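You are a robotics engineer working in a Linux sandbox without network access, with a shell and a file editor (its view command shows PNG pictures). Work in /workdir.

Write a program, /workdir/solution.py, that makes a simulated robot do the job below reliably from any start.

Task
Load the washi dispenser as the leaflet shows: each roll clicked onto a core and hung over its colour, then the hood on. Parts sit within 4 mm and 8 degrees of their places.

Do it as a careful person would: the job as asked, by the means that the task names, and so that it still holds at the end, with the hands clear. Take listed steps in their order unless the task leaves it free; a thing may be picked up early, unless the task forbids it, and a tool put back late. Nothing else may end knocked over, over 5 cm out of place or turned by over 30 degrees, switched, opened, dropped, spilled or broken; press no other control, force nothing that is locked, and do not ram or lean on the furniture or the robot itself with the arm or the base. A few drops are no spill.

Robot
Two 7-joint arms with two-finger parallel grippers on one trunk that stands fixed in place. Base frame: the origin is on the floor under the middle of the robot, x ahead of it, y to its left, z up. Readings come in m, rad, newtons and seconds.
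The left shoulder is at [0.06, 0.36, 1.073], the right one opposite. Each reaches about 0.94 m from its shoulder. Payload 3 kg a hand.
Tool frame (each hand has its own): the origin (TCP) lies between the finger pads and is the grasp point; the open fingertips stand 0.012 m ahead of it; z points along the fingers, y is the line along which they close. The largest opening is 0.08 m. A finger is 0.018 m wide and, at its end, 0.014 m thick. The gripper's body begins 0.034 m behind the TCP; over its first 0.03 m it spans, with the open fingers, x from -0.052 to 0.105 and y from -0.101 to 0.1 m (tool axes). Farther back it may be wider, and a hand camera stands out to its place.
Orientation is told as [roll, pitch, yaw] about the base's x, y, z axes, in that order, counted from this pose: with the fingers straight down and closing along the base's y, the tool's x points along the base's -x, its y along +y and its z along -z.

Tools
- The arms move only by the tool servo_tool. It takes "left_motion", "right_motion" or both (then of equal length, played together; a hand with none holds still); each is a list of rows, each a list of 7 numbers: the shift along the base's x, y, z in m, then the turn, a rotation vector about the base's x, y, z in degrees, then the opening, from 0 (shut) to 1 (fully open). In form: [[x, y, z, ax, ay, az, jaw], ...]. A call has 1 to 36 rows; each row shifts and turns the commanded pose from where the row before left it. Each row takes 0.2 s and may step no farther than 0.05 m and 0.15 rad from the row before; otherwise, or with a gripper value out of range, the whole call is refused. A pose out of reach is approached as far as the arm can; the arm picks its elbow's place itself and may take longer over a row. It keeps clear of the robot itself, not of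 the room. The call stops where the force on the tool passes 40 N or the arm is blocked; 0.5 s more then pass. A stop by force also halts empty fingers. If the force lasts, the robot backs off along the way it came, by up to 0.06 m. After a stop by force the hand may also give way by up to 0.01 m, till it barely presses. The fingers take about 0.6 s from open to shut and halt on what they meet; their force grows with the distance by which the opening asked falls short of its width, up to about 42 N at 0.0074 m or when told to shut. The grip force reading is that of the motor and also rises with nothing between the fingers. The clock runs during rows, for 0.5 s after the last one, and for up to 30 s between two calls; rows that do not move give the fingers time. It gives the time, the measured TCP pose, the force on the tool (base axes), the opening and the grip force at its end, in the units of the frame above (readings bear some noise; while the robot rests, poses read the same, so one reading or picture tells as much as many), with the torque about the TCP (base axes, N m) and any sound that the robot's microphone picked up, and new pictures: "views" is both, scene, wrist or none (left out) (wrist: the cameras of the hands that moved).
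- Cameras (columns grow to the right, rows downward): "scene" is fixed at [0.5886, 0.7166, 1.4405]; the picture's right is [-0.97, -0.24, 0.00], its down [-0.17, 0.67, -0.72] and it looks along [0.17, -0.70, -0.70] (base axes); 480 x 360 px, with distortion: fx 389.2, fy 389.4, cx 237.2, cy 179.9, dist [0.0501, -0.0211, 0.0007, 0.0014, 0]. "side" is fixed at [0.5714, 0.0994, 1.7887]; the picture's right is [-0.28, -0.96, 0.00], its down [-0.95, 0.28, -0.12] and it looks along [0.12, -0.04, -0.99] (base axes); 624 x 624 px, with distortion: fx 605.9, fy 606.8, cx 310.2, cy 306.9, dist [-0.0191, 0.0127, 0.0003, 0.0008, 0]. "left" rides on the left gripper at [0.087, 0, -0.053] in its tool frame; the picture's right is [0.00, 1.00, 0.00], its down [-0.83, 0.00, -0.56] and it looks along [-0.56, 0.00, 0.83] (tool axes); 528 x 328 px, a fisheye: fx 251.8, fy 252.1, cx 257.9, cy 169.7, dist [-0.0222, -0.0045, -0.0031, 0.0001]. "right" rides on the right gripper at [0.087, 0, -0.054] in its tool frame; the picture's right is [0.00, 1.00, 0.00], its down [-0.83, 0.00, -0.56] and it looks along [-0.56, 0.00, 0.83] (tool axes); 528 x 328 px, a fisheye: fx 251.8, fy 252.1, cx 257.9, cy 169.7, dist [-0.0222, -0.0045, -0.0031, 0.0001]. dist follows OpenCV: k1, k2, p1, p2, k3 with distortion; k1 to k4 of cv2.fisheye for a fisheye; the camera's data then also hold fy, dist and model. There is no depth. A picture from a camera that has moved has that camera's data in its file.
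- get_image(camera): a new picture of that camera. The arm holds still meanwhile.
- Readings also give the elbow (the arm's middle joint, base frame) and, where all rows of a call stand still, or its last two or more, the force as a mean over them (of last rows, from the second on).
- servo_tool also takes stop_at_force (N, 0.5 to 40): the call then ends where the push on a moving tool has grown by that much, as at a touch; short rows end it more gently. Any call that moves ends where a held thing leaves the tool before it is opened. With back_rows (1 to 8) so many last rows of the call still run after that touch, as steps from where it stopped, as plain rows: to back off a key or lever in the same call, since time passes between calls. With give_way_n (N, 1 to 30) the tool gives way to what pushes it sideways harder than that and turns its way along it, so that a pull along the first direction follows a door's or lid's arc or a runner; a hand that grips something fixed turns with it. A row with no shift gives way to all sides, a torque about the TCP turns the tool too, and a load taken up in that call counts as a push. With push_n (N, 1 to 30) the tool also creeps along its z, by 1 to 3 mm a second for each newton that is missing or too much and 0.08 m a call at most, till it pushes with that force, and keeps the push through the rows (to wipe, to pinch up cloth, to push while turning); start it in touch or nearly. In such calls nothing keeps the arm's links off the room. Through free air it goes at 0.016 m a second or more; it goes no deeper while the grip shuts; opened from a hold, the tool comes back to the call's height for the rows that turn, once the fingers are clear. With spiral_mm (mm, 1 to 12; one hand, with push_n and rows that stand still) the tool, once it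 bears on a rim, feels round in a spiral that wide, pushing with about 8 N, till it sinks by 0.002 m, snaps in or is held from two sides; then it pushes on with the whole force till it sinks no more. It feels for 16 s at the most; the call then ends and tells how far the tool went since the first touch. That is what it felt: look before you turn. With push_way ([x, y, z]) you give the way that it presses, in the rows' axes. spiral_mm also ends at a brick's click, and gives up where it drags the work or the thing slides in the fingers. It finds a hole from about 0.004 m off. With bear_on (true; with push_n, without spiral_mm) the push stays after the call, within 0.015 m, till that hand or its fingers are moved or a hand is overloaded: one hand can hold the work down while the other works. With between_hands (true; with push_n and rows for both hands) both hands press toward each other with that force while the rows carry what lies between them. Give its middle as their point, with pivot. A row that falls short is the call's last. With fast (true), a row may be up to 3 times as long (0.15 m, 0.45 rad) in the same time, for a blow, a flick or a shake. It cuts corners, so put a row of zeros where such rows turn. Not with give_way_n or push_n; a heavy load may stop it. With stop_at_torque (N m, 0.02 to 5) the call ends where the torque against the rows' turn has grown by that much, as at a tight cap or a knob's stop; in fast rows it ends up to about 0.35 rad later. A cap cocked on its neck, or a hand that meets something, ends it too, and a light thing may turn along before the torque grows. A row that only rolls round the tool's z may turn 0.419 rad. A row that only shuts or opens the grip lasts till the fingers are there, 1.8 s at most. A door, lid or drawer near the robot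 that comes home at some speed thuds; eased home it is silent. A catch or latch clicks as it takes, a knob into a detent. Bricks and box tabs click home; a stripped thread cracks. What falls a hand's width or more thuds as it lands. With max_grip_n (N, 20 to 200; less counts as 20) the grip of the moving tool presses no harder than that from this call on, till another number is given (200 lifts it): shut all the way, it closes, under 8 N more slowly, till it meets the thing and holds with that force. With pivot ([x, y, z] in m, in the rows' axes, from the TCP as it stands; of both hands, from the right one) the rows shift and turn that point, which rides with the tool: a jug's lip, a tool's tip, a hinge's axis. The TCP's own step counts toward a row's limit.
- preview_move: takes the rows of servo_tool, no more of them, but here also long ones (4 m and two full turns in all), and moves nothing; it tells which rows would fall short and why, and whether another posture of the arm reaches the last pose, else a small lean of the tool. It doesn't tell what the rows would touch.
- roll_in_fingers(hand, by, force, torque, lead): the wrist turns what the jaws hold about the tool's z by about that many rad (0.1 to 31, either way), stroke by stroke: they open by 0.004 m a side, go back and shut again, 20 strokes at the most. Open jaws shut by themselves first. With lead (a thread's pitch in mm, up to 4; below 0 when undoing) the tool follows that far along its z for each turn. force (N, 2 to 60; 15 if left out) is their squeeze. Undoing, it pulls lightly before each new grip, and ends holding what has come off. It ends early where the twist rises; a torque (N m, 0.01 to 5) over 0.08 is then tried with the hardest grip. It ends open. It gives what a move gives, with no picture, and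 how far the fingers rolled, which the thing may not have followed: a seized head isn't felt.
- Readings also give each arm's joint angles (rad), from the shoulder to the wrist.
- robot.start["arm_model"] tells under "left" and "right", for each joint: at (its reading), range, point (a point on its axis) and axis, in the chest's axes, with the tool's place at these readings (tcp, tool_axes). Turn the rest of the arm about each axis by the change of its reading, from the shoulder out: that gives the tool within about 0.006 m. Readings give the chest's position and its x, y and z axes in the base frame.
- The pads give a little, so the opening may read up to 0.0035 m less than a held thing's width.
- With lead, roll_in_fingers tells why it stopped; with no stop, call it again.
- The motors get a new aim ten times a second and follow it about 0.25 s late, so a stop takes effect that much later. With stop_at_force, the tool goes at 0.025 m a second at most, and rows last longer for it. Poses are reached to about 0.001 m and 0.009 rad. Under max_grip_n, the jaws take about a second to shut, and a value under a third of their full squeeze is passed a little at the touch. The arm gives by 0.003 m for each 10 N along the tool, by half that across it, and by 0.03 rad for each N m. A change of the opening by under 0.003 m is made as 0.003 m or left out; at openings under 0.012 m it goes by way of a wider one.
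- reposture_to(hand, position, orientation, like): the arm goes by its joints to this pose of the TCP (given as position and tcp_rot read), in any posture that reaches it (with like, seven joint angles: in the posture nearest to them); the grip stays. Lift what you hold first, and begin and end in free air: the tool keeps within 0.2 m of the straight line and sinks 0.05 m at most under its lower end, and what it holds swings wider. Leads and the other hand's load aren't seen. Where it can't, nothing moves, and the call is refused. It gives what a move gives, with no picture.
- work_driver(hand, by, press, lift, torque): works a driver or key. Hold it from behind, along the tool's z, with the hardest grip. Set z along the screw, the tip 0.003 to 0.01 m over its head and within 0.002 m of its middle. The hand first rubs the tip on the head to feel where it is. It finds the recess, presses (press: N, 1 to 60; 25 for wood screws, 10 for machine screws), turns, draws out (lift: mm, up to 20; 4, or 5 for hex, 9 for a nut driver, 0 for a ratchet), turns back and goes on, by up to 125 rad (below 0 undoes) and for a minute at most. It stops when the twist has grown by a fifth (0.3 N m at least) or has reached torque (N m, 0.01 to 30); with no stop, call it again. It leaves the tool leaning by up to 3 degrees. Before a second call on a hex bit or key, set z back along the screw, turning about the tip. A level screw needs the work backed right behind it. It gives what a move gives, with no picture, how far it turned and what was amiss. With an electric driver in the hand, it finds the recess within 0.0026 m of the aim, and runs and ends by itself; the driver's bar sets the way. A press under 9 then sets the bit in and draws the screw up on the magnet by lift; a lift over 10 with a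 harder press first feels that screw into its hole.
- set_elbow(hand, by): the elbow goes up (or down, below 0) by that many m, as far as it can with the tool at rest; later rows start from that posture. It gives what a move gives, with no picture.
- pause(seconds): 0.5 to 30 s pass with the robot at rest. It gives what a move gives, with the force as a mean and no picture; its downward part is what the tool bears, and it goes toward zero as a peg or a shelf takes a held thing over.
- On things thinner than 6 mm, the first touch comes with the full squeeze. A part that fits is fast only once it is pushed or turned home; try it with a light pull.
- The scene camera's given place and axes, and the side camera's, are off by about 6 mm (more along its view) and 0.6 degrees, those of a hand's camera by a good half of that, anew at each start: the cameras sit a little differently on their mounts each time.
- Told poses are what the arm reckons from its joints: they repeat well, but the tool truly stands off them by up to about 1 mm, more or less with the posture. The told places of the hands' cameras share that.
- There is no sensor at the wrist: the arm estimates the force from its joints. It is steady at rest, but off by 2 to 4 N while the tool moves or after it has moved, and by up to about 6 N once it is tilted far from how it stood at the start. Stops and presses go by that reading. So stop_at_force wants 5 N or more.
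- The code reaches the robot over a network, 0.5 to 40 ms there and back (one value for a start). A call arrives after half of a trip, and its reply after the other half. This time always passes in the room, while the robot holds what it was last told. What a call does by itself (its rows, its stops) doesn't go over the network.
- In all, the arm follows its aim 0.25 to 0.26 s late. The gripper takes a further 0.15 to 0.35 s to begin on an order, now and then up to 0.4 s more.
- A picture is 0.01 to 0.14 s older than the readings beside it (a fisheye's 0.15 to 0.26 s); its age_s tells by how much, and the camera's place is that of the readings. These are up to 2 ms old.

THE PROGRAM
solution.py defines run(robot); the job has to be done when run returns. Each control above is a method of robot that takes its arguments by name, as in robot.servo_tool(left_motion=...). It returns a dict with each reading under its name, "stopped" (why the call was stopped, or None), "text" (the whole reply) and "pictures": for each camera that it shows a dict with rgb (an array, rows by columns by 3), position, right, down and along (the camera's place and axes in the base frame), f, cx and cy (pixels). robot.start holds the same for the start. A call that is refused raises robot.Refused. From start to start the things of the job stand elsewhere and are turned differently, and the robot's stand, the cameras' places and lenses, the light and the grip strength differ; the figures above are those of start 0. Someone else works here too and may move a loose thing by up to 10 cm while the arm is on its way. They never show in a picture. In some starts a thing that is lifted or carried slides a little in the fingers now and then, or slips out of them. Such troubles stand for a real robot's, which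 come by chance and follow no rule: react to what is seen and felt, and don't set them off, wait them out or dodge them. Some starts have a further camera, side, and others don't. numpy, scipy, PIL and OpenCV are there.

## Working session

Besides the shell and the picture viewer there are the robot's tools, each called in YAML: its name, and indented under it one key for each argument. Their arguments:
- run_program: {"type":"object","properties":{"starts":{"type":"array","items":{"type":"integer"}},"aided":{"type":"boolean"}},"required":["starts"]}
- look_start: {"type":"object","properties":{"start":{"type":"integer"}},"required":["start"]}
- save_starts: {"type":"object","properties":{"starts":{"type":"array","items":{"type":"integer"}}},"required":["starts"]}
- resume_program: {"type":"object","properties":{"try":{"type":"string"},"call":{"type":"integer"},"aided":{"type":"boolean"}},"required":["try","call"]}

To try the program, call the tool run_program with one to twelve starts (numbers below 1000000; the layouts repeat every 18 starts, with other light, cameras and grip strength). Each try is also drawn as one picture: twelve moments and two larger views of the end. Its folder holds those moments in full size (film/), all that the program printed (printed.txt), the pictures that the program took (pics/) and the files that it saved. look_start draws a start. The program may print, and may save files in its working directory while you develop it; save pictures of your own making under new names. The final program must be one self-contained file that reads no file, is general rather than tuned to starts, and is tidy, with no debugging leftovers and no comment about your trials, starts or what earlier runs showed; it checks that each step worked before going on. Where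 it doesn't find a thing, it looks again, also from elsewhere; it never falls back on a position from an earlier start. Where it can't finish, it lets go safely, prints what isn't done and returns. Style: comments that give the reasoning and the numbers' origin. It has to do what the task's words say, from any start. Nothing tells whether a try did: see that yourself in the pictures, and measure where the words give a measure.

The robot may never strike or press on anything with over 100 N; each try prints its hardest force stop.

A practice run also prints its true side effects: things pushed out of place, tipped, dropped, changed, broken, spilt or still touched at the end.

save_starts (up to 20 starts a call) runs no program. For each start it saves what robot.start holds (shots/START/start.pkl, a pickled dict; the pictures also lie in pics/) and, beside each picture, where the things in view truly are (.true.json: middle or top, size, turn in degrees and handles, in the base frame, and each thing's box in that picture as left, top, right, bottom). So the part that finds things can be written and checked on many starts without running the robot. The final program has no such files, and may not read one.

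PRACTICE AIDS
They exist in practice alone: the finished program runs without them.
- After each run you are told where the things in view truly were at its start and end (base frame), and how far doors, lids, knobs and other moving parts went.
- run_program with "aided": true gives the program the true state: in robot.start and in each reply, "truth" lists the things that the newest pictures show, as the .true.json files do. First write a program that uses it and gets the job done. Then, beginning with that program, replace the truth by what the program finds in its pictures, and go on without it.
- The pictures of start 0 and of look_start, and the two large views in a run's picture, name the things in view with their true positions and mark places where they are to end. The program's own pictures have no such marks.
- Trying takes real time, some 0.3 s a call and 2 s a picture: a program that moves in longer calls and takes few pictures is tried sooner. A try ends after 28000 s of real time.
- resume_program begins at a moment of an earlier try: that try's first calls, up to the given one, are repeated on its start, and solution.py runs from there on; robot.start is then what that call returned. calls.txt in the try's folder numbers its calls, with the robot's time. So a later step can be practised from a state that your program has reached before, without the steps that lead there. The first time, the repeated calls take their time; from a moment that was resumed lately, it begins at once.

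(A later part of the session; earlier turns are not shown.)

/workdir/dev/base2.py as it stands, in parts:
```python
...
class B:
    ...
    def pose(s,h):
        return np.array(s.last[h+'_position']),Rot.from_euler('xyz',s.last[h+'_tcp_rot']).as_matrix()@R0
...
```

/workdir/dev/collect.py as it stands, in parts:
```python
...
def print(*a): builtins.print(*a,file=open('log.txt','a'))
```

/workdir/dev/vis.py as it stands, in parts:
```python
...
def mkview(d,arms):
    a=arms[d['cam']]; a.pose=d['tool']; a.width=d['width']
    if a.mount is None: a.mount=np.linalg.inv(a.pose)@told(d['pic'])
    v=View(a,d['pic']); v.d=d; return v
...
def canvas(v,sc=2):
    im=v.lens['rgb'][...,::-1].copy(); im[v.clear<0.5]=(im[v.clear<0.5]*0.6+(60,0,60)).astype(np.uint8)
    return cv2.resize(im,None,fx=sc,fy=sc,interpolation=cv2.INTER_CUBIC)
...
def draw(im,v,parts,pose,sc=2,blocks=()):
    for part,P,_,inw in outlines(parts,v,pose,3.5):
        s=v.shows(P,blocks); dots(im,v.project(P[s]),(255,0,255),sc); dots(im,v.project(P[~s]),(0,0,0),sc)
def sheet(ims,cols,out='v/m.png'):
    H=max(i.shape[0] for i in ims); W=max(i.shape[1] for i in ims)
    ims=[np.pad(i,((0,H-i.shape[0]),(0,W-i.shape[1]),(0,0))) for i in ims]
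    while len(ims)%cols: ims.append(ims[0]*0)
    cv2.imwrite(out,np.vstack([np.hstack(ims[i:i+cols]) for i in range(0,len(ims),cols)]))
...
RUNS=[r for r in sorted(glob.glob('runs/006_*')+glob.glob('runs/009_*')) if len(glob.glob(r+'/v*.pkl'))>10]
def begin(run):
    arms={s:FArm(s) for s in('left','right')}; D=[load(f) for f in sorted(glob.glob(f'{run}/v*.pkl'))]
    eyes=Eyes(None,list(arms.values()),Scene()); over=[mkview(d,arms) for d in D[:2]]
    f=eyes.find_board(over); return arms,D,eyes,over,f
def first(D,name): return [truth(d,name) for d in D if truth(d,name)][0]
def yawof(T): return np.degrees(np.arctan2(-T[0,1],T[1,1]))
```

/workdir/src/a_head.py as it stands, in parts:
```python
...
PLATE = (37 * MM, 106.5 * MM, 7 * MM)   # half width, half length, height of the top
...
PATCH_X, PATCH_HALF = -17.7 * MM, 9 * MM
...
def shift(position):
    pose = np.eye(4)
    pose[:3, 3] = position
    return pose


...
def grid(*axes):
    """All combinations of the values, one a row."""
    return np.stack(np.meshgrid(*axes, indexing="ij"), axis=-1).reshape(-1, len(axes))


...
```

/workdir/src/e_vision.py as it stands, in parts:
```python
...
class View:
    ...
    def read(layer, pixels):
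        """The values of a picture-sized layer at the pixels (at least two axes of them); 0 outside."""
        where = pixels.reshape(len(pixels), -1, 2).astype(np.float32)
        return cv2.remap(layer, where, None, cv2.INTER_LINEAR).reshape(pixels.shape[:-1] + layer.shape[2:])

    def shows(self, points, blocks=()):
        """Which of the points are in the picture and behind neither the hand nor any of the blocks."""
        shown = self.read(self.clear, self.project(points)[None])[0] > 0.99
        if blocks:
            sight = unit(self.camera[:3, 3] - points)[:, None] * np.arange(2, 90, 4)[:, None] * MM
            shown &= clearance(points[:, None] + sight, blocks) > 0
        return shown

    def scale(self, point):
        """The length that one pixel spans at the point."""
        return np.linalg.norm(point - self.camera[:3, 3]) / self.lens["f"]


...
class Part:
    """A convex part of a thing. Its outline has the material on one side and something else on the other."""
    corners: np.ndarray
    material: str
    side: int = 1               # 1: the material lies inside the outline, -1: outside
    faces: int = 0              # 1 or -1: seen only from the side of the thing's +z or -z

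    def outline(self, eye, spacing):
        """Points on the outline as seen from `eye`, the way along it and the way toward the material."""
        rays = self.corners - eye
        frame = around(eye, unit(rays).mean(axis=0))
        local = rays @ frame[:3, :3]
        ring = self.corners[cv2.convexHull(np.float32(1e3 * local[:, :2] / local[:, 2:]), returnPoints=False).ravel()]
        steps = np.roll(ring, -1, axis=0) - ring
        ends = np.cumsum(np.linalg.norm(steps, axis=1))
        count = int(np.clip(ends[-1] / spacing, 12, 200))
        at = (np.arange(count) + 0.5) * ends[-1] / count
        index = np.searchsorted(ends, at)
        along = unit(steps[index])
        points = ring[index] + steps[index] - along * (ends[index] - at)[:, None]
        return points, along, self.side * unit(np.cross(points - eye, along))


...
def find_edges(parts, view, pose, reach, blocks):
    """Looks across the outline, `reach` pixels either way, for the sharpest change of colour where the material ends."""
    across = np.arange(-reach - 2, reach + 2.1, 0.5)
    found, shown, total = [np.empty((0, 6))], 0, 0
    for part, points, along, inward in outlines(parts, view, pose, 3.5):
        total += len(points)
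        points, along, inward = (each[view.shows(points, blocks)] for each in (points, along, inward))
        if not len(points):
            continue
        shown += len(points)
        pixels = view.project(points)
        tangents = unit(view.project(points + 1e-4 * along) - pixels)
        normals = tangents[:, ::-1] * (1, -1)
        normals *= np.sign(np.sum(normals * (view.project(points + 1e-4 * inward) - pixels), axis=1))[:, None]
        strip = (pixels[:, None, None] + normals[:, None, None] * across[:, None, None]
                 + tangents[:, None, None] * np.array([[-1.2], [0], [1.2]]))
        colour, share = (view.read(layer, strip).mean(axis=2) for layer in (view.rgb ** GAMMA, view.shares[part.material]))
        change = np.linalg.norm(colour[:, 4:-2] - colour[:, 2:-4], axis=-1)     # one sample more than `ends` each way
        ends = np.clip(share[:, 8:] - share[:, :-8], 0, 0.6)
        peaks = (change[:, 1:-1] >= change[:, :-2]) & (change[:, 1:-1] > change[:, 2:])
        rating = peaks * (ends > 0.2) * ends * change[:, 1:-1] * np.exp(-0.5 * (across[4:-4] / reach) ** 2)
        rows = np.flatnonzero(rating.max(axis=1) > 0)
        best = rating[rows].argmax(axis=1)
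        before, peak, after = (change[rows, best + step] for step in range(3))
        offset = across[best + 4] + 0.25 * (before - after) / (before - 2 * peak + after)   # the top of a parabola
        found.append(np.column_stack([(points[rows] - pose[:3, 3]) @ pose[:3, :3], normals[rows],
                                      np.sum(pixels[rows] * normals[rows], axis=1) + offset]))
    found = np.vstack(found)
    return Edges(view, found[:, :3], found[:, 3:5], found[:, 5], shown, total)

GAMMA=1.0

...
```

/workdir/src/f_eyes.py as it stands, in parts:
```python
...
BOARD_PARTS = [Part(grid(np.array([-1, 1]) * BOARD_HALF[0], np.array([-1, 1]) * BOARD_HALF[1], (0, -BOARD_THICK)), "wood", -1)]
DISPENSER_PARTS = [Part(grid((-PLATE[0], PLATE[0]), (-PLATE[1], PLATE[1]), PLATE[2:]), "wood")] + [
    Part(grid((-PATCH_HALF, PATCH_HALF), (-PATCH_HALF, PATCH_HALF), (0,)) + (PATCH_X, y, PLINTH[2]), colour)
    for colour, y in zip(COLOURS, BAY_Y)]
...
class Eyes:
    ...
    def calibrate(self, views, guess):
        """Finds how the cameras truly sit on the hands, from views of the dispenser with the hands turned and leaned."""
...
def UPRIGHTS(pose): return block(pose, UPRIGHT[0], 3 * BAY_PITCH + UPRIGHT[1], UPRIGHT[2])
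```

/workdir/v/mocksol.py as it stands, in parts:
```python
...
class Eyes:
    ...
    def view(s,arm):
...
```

```bash
cd /workdir && cat > v/t.py <<'E'
exec(open('dev/vis.py').read())
for k in sys.argv[1:]: exec(k)
E=[]
for run in RUNS:
    t=time.time(); arms,D,eyes,over,f=begin(run); b=np.array([*first(D,'loading')['centre'][:2],0.749]); t1=time.time()
    V=[mkview(d,arms) for d in D[2:] if 'survey' in d['tag']]
    g=shift(b)
    eyes.calibrate(V,g); m,val,edges=eyes.debug; P=eyes.scene.dispenser
    pts=np.vstack([e.points for e in edges]); ok=abs(m)<1.5
    pl=pts[:,2]<0.009; L=np.concatenate([np.full(len(e.points),e.view.arm.side=='left') for e in edges])
    grp=dict(xm=pl&(pts[:,0]<-.0369),xp=pl&(pts[:,0]>.0369),ym=pl&(pts[:,1]<-.1064),yp=pl&(pts[:,1]>.1064),pxm=~pl&(pts[:,0]<PATCH_X-PATCH_HALF+1e-5),py=~pl&(pts[:,0]>PATCH_X-PATCH_HALF+1e-5))
    E.append([*(P[:3,3]-b)*1000,*[m[g&ok].mean() for g in grp.values()]])
    print(run[5:],np.round(E[-1],2),'L/R plate',m[pl&ok&L].mean().round(2),m[pl&ok&~L].mean().round(2),'rms %.2f'%np.sqrt(np.mean(m[ok]**2)))
print(list(grp),np.mean(E,0).round(2),np.std(E,0).round(2))
E
python3 v/t.py > v/o1.txt & python3 v/t.py GAMMA=2.2 > v/o2.txt; wait; cat v/o1.txt v/o2.txt
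```

```text
006_start0 [-0.76  1.12  0.95  0.04 -0.11  0.03  0.23 -0.2   0.01] L/R plate 0.06 -0.02 rms 0.34
006_start1 [ 0.2   0.23 -5.81  0.09 -0.08  0.1   0.34 -0.3  -0.01] L/R plate 0.05 0.08 rms 0.35
006_start2 [-0.61  0.06  0.26 -0.02 -0.12  0.05  0.19 -0.14  0.07] L/R plate -0.02 -0.01 rms 0.35
006_start3 [ 0.17  0.33 -0.28  0.05 -0.1   0.09  0.2  -0.11  0.07] L/R plate 0.03 0.02 rms 0.29
006_start4 [-0.3   0.17 -4.52  0.06 -0.1   0.1   0.32 -0.17  0.05] L/R plate 0.04 0.04 rms 0.30
006_start5 [-0.78  0.49 -4.68  0.01 -0.11  0.05  0.26 -0.23  0.05] L/R plate -0.0 0.02 rms 0.32
009_start24 [ 0.26  0.27 -0.56  0.05 -0.08  0.11  0.34 -0.27  0.02] L/R plate 0.02 0.04 rms 0.29
009_start25 [ 0.12  0.46 -0.39  0.07 -0.07  0.09  0.28 -0.32 -0.02] L/R plate 0.06 0.02 rms 0.29
009_start26 [ 0.06  0.15 -0.39  0.01 -0.09  0.1   0.31 -0.21  0.01] L/R plate 0.0 0.02 rms 0.32
009_start27 [ 0.06  0.39 -0.64  0.01 -0.09  0.09  0.28 -0.2   0.03] L/R plate 0.02 0.0 rms 0.29
009_start28 [ 0.11  0.27 -0.52  0.05 -0.09  0.08  0.37 -0.32  0.03] L/R plate 0.05 0.01 rms 0.29
009_start29 [ 0.56  0.89 -0.52  0.03 -0.07  0.1   0.32 -0.26  0.02] L/R plate 0.02 0.03 rms 0.30
009_start30 [ 0.4   0.21 -0.8   0.01 -0.09  0.07  0.34 -0.24  0.04] L/R plate 0.04 -0.02 rms 0.29
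009_start31 [-0.21  0.7  -0.72  0.07 -0.06  0.11  0.27 -0.31 -0.02] L/R plate 0.03 0.06 rms 0.35
009_start33 [ 0.2   0.13 -0.14  0.03 -0.1   0.1   0.27 -0.2   0.04] L/R plate 0.02 -0.01 rms 0.27
009_start34 [-0.07  0.31 -0.05  0.07 -0.08  0.09  0.32 -0.27  0.02] L/R plate 0.06 0.01 rms 0.28
009_start35 [ 0.2   0.3  -0.53  0.06 -0.09  0.07  0.41 -0.29  0.01] L/R plate 0.08 -0.02 rms 0.33
['xm', 'xp', 'ym', 'yp', 'pxm', 'py'] [-0.02  0.38 -1.14  0.04 -0.09  0.08  0.3  -0.24  0.03] [0.38 0.27 1.85 0.03 0.02 0.02 0.06 0.06 0.03]
006_start0 [-0.18  0.58 -0.38 -0.12 -0.23  0.04  0.21 -0.    0.16] L/R plate -0.08 -0.11 rms 0.34
006_start1 [-0.13 -0.15 -0.34 -0.09 -0.21  0.03  0.23 -0.2   0.15] L/R plate -0.07 -0.09 rms 0.38
006_start2 [-0.95  0.48  0.88 -0.09 -0.23 -0.02  0.17 -0.04  0.18] L/R plate -0.11 -0.08 rms 0.37
006_start3 [ 0.18  0.3  -0.48 -0.09 -0.2   0.06  0.17 -0.01  0.18] L/R plate -0.07 -0.07 rms 0.31
006_start4 [-0.16  0.22 -3.27 -0.13 -0.19  0.04  0.28 -0.03  0.18] L/R plate -0.05 -0.09 rms 0.34
006_start5 [-0.81  0.51 -5.12 -0.07 -0.2   0.    0.2  -0.16  0.17] L/R plate -0.07 -0.07 rms 0.35
009_start24 [ 0.24  0.31 -0.62 -0.08 -0.16  0.08  0.31 -0.09  0.17] L/R plate -0.05 -0.07 rms 0.31
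009_start25 [ 0.21  0.45 -0.43 -0.09 -0.18  0.07  0.32 -0.09  0.15] L/R plate -0.06 -0.09 rms 0.30
009_start26 [ 0.09  0.19 -0.26 -0.1  -0.18  0.11  0.28 -0.    0.14] L/R plate -0.09 -0.08 rms 0.34
009_start27 [ 0.07  0.4  -0.65 -0.11 -0.17  0.07  0.26  0.01  0.16] L/R plate -0.08 -0.08 rms 0.31
009_start28 [ 0.15  0.31 -0.56 -0.08 -0.18  0.04  0.38 -0.13  0.19] L/R plate -0.05 -0.09 rms 0.31
009_start29 [ 0.63  0.95 -0.51 -0.09 -0.16  0.08  0.3  -0.02  0.14] L/R plate -0.05 -0.08 rms 0.32
009_start30 [ 0.44  0.24 -0.6  -0.11 -0.18  0.09  0.36 -0.04  0.19] L/R plate -0.06 -0.09 rms 0.32
009_start31 [-0.2   0.69 -0.58 -0.06 -0.16  0.1   0.29 -0.03  0.11] L/R plate -0.07 -0.03 rms 0.36
009_start33 [ 0.21  0.18 -0.17 -0.1  -0.17  0.07  0.23 -0.06  0.15] L/R plate -0.07 -0.09 rms 0.29
009_start34 [-0.09  0.35 -0.24 -0.08 -0.16  0.06  0.31 -0.1   0.17] L/R plate -0.05 -0.09 rms 0.29
009_start35 [ 0.27  0.29 -0.73 -0.09 -0.19  0.05  0.41 -0.07  0.19] L/R plate -0.05 -0.1 rms 0.34
['xm', 'xp', 'ym', 'yp', 'pxm', 'py'] [-0.    0.37 -0.83 -0.09 -0.19  0.06  0.28 -0.06  0.16] [0.39 0.23 1.32 0.02 0.02 0.03 0.07 0.06 0.02]
```

```bash
cd /workdir && cat > v/t.py <<'E'
exec(open('dev/vis.py').read())
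for run in ('runs/006_start1','runs/006_start5'):
    t=time.time(); arms,D,eyes,over,f=begin(run); b=np.array([*first(D,'loading')['centre'][:2],0.749]); t1=time.time()
    V=[mkview(d,arms) for d in D[2:] if 'survey' in d['tag']]
    eyes.calibrate(V,shift(b)); m,val,edges=eyes.debug; P=eyes.scene.dispenser
    print((val*[1e3,1e3,1e3,1,1,1]).round(2)); i=0
    for e in edges: r=m[i:i+len(e.points)]; i+=len(r); print(e.view.arm.side,len(r),e.shown,e.total,np.sqrt(np.mean(r**2)).round(2),(abs(r)>1).mean().round(2))
ims=[]
for v in V:
    im=canvas(v,1); draw(im,v,DISPENSER_PARTS,P,1,[UPRIGHTS(P)]); ims.append(im)
sheet(ims,3)
E
python3 v/t.py
```

```text
[[ 0.2   0.23 -5.81  0.    0.   -0.28]
 [ 4.41 -1.21  2.57 -0.27 -0.1   0.34]
 [ 0.87 -1.6   6.67 -0.2   0.02  0.24]
 [-0.33  0.01 -0.13  0.01 -0.06 -0.05]
 [ 0.36  0.01 -0.24  0.03  0.02 -0.01]
 [ 1.39 -0.3  -0.12  0.04  0.12  0.02]
 [-1.58  0.81  0.4  -0.08 -0.13  0.  ]
 [ 0.15 -0.45  0.14 -0.02  0.04  0.05]
 [-0.29 -0.08 -0.03 -0.   -0.04  0.09]
 [ 0.06  0.12 -0.08 -0.04 -0.01  0.  ]
 [ 0.06  0.13  0.28  0.   -0.01 -0.02]
 [ 0.95  0.02 -0.13 -0.02  0.09 -0.02]
 [-0.81 -0.19  0.06  0.05 -0.04 -0.05]]
left 149 151 183 0.34 0.03
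left 194 194 240 0.37 0.03
left 136 190 326 0.31 0.01
left 126 183 309 0.43 0.06
left 269 269 328 0.29 0.0
right 109 113 158 0.36 0.03
right 171 174 213 0.39 0.06
right 149 192 338 0.35 0.0
right 142 183 310 0.49 0.05
right 278 279 338 0.31 0.01
[[-0.78  0.49 -4.68  0.    0.   -0.12]
 [ 2.26  0.3   4.25 -0.52 -0.23 -0.27]
 [ 6.91 -3.27  5.16  0.09  0.14 -0.33]
 [ 0.1  -0.08  0.01  0.02  0.01  0.03]
 [ 1.    0.29 -0.17  0.01  0.08 -0.01]
 [-0.51 -0.55 -0.25  0.06 -0.03 -0.  ]
 [-1.41  1.25  0.35 -0.11 -0.12 -0.01]
 [ 0.77 -0.87  0.11  0.03  0.04 -0.01]
 [ 0.13 -0.17  0.18  0.03  0.02  0.02]
 [ 0.3  -0.3   0.06  0.02  0.03  0.01]
 [-1.68  0.42 -0.   -0.02 -0.14 -0.02]
 [ 1.52 -0.16 -0.23 -0.03  0.12  0.03]
 [-0.27  0.33  0.09 -0.   -0.02 -0.04]]
left 150 151 183 0.36 0.04
left 188 194 241 0.34 0.0
left 149 191 336 0.28 0.01
left 127 184 311 0.34 0.02
left 276 276 335 0.3 0.0
right 105 115 158 0.43 0.05
right 174 174 213 0.28 0.01
right 146 194 339 0.29 0.01
right 139 187 309 0.35 0.02
right 276 277 337 0.29 0.01
```

View /workdir/v/m.png

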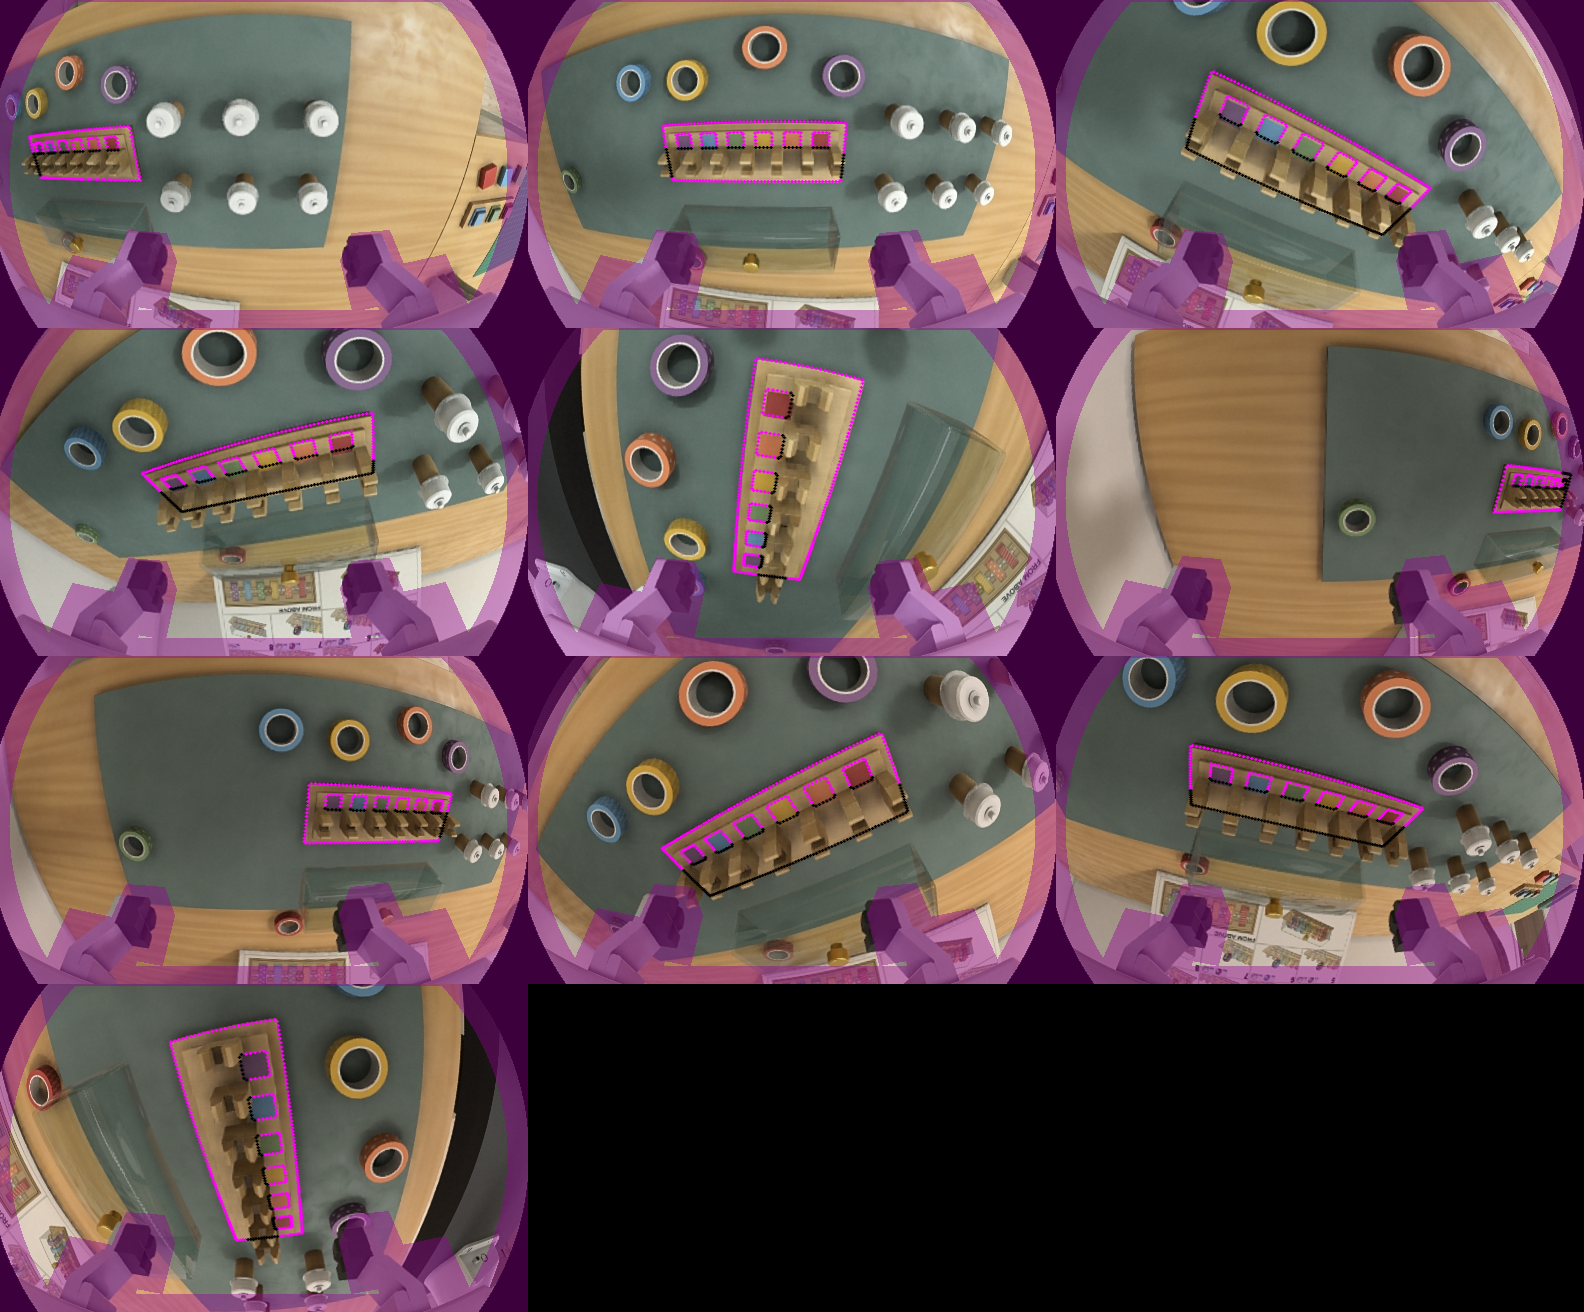

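```bash
cd /workdir && python3 - <<'E'
s=open('src/e_vision.py').read()
s=s.replace('''    faces: int = 0              # 1 or -1: seen only from the side of the thing's +z or -z
''','''    faces: int = 0              # 1 or -1: seen only from the side of the thing's +z or -z
    skirt: float = 0.0          # a side wall this high lies under it, whose foot could be taken for the outline
''')
s=s.replace('''        total += len(points)
        points, along, inward = (each[view.shows(points, blocks)] for each in (points, along, inward))
''','''        wall=part.skirt * inward[:, 2] / view.scale(pose[:3, 3])
        plain = (wall < 0.6) | (wall > WALL)
        total += plain.sum()
        usable = plain & view.shows(points, blocks)
        points, along, inward = points[usable], along[usable], inward[usable]
''').replace("GAMMA=1.0","GAMMA=1.0; WALL=1e9")
open('src/e_vision.py','w').write(s)
s=open('src/f_eyes.py').read()
s=s.replace('PLATE[2:]), "wood")]','PLATE[2:]), "wood", skirt=PLATE[2])]')
open('src/f_eyes.py','w').write(s)
E
cat > v/t.py <<'E'
exec(open('dev/vis.py').read())
for k in sys.argv[1:]: exec(k)
if WALL<100: DISPENSER_PARTS[0].corners=grid((-PLATE[0], PLATE[0]), (-PLATE[1], PLATE[1]), (0,PLATE[2]))
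E=[]
for run in RUNS:
    t=time.time(); arms,D,eyes,over,f=begin(run); b=np.array([*first(D,'loading')['centre'][:2],0.749]); t1=time.time()
    V=[mkview(d,arms) for d in D[2:] if 'survey' in d['tag']]
    g=shift(b)
    eyes.calibrate(V,g); m,val,edges=eyes.debug; P=eyes.scene.dispenser
    pts=np.vstack([e.points for e in edges]); ok=abs(m)<1.5
    pl=pts[:,2]<0.009; L=np.concatenate([np.full(len(e.points),e.view.arm.side=='left') for e in edges])
    grp=dict(xm=pl&(pts[:,0]<-.0369),xp=pl&(pts[:,0]>.0369),ym=pl&(pts[:,1]<-.1064),yp=pl&(pts[:,1]>.1064),pxm=~pl&(pts[:,0]<PATCH_X-PATCH_HALF+1e-5),py=~pl&(pts[:,0]>PATCH_X-PATCH_HALF+1e-5))
    E.append([*(P[:3,3]-b)*1000,yawof(P),*[m[g&ok].mean() for g in grp.values()],*(val[3:,:3]*1000).std(0)])
print(sys.argv[1:],'z',np.array(E)[:,2].round(1)); print(list(grp),'\n',np.nanmean(E,0).round(2),'\n',np.nanstd(E,0).round(2))
E
export OMP_NUM_THREADS=1 OPENBLAS_NUM_THREADS=1; (python3 v/t.py; python3 v/t.py WALL=3.5) > v/o1.txt 2>&1 & (python3 v/t.py GAMMA=2.2; python3 v/t.py GAMMA=2.2 WALL=3.5) > v/o2.txt 2>&1; wait; cat v/o1.txt v/o2.txt
```

```text
[] z [ 1.   0.3  1.1  0.3  0.5 -0.   0.   0.3  0.4 -0.   0.1  0.2  0.   0.2  0.3  0.2  0.1]
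['xm', 'xp', 'ym', 'yp', 'pxm', 'py'] 
 [ 0.24  0.31  0.29 -0.02  0.01 -0.07  0.08  0.22 -0.11  0.04  0.19  0.22  0.17] 
 [0.25 0.21 0.31 0.05 0.03 0.02 0.02 0.05 0.07 0.02 0.07 0.04 0.04]
['WALL=3.5'] z [-1.1 -1.8 -0.5 -1.2 -0.8 -1.1 -0.4 -0.4 -0.3 -0.5 -0.4 -0.4 -0.5 -0.7  0.1 -0.3 -0.4]
['xm', 'xp', 'ym', 'yp', 'pxm', 'py'] 
 [ 0.17  0.34 -0.64 -0.01  0.02 -0.1   0.03  0.17 -0.2   0.04  0.22  0.23  0.21] 
 [0.25 0.21 0.43 0.05 0.04 0.03 0.04 0.04 0.07 0.02 0.07 0.05 0.06]
['GAMMA=2.2'] z [ 0.9  0.4  0.9  0.4  0.5  0.1 -0.2 -0.1  0.1 -0.3 -0.2 -0.2 -0.3 -0.1  0.1 -0.1 -0.2]
['xm', 'xp', 'ym', 'yp', 'pxm', 'py'] 
 [ 0.16  0.33  0.11 -0.01 -0.15 -0.14  0.05  0.19 -0.02  0.17  0.18  0.25  0.18] 
 [0.25 0.2  0.39 0.05 0.03 0.02 0.03 0.04 0.05 0.02 0.07 0.05 0.04]
['GAMMA=2.2', 'WALL=3.5'] z [-1.6 -2.3 -1.2 -1.6 -0.9 -1.2 -0.8 -1.   1.  -1.  -0.8 -1.  -1.  -1.2 -0.  -0.7 -0.9]
['xm', 'xp', 'ym', 'yp', 'pxm', 'py'] 
 [ 0.07  0.37 -0.95 -0.01 -0.1  -0.16  0.02  0.14 -0.08  0.17  0.27  0.27  0.26] 
 [0.27 0.19 0.66 0.06 0.05 0.05 0.05 0.05 0.07 0.02 0.12 0.06 0.06]
```

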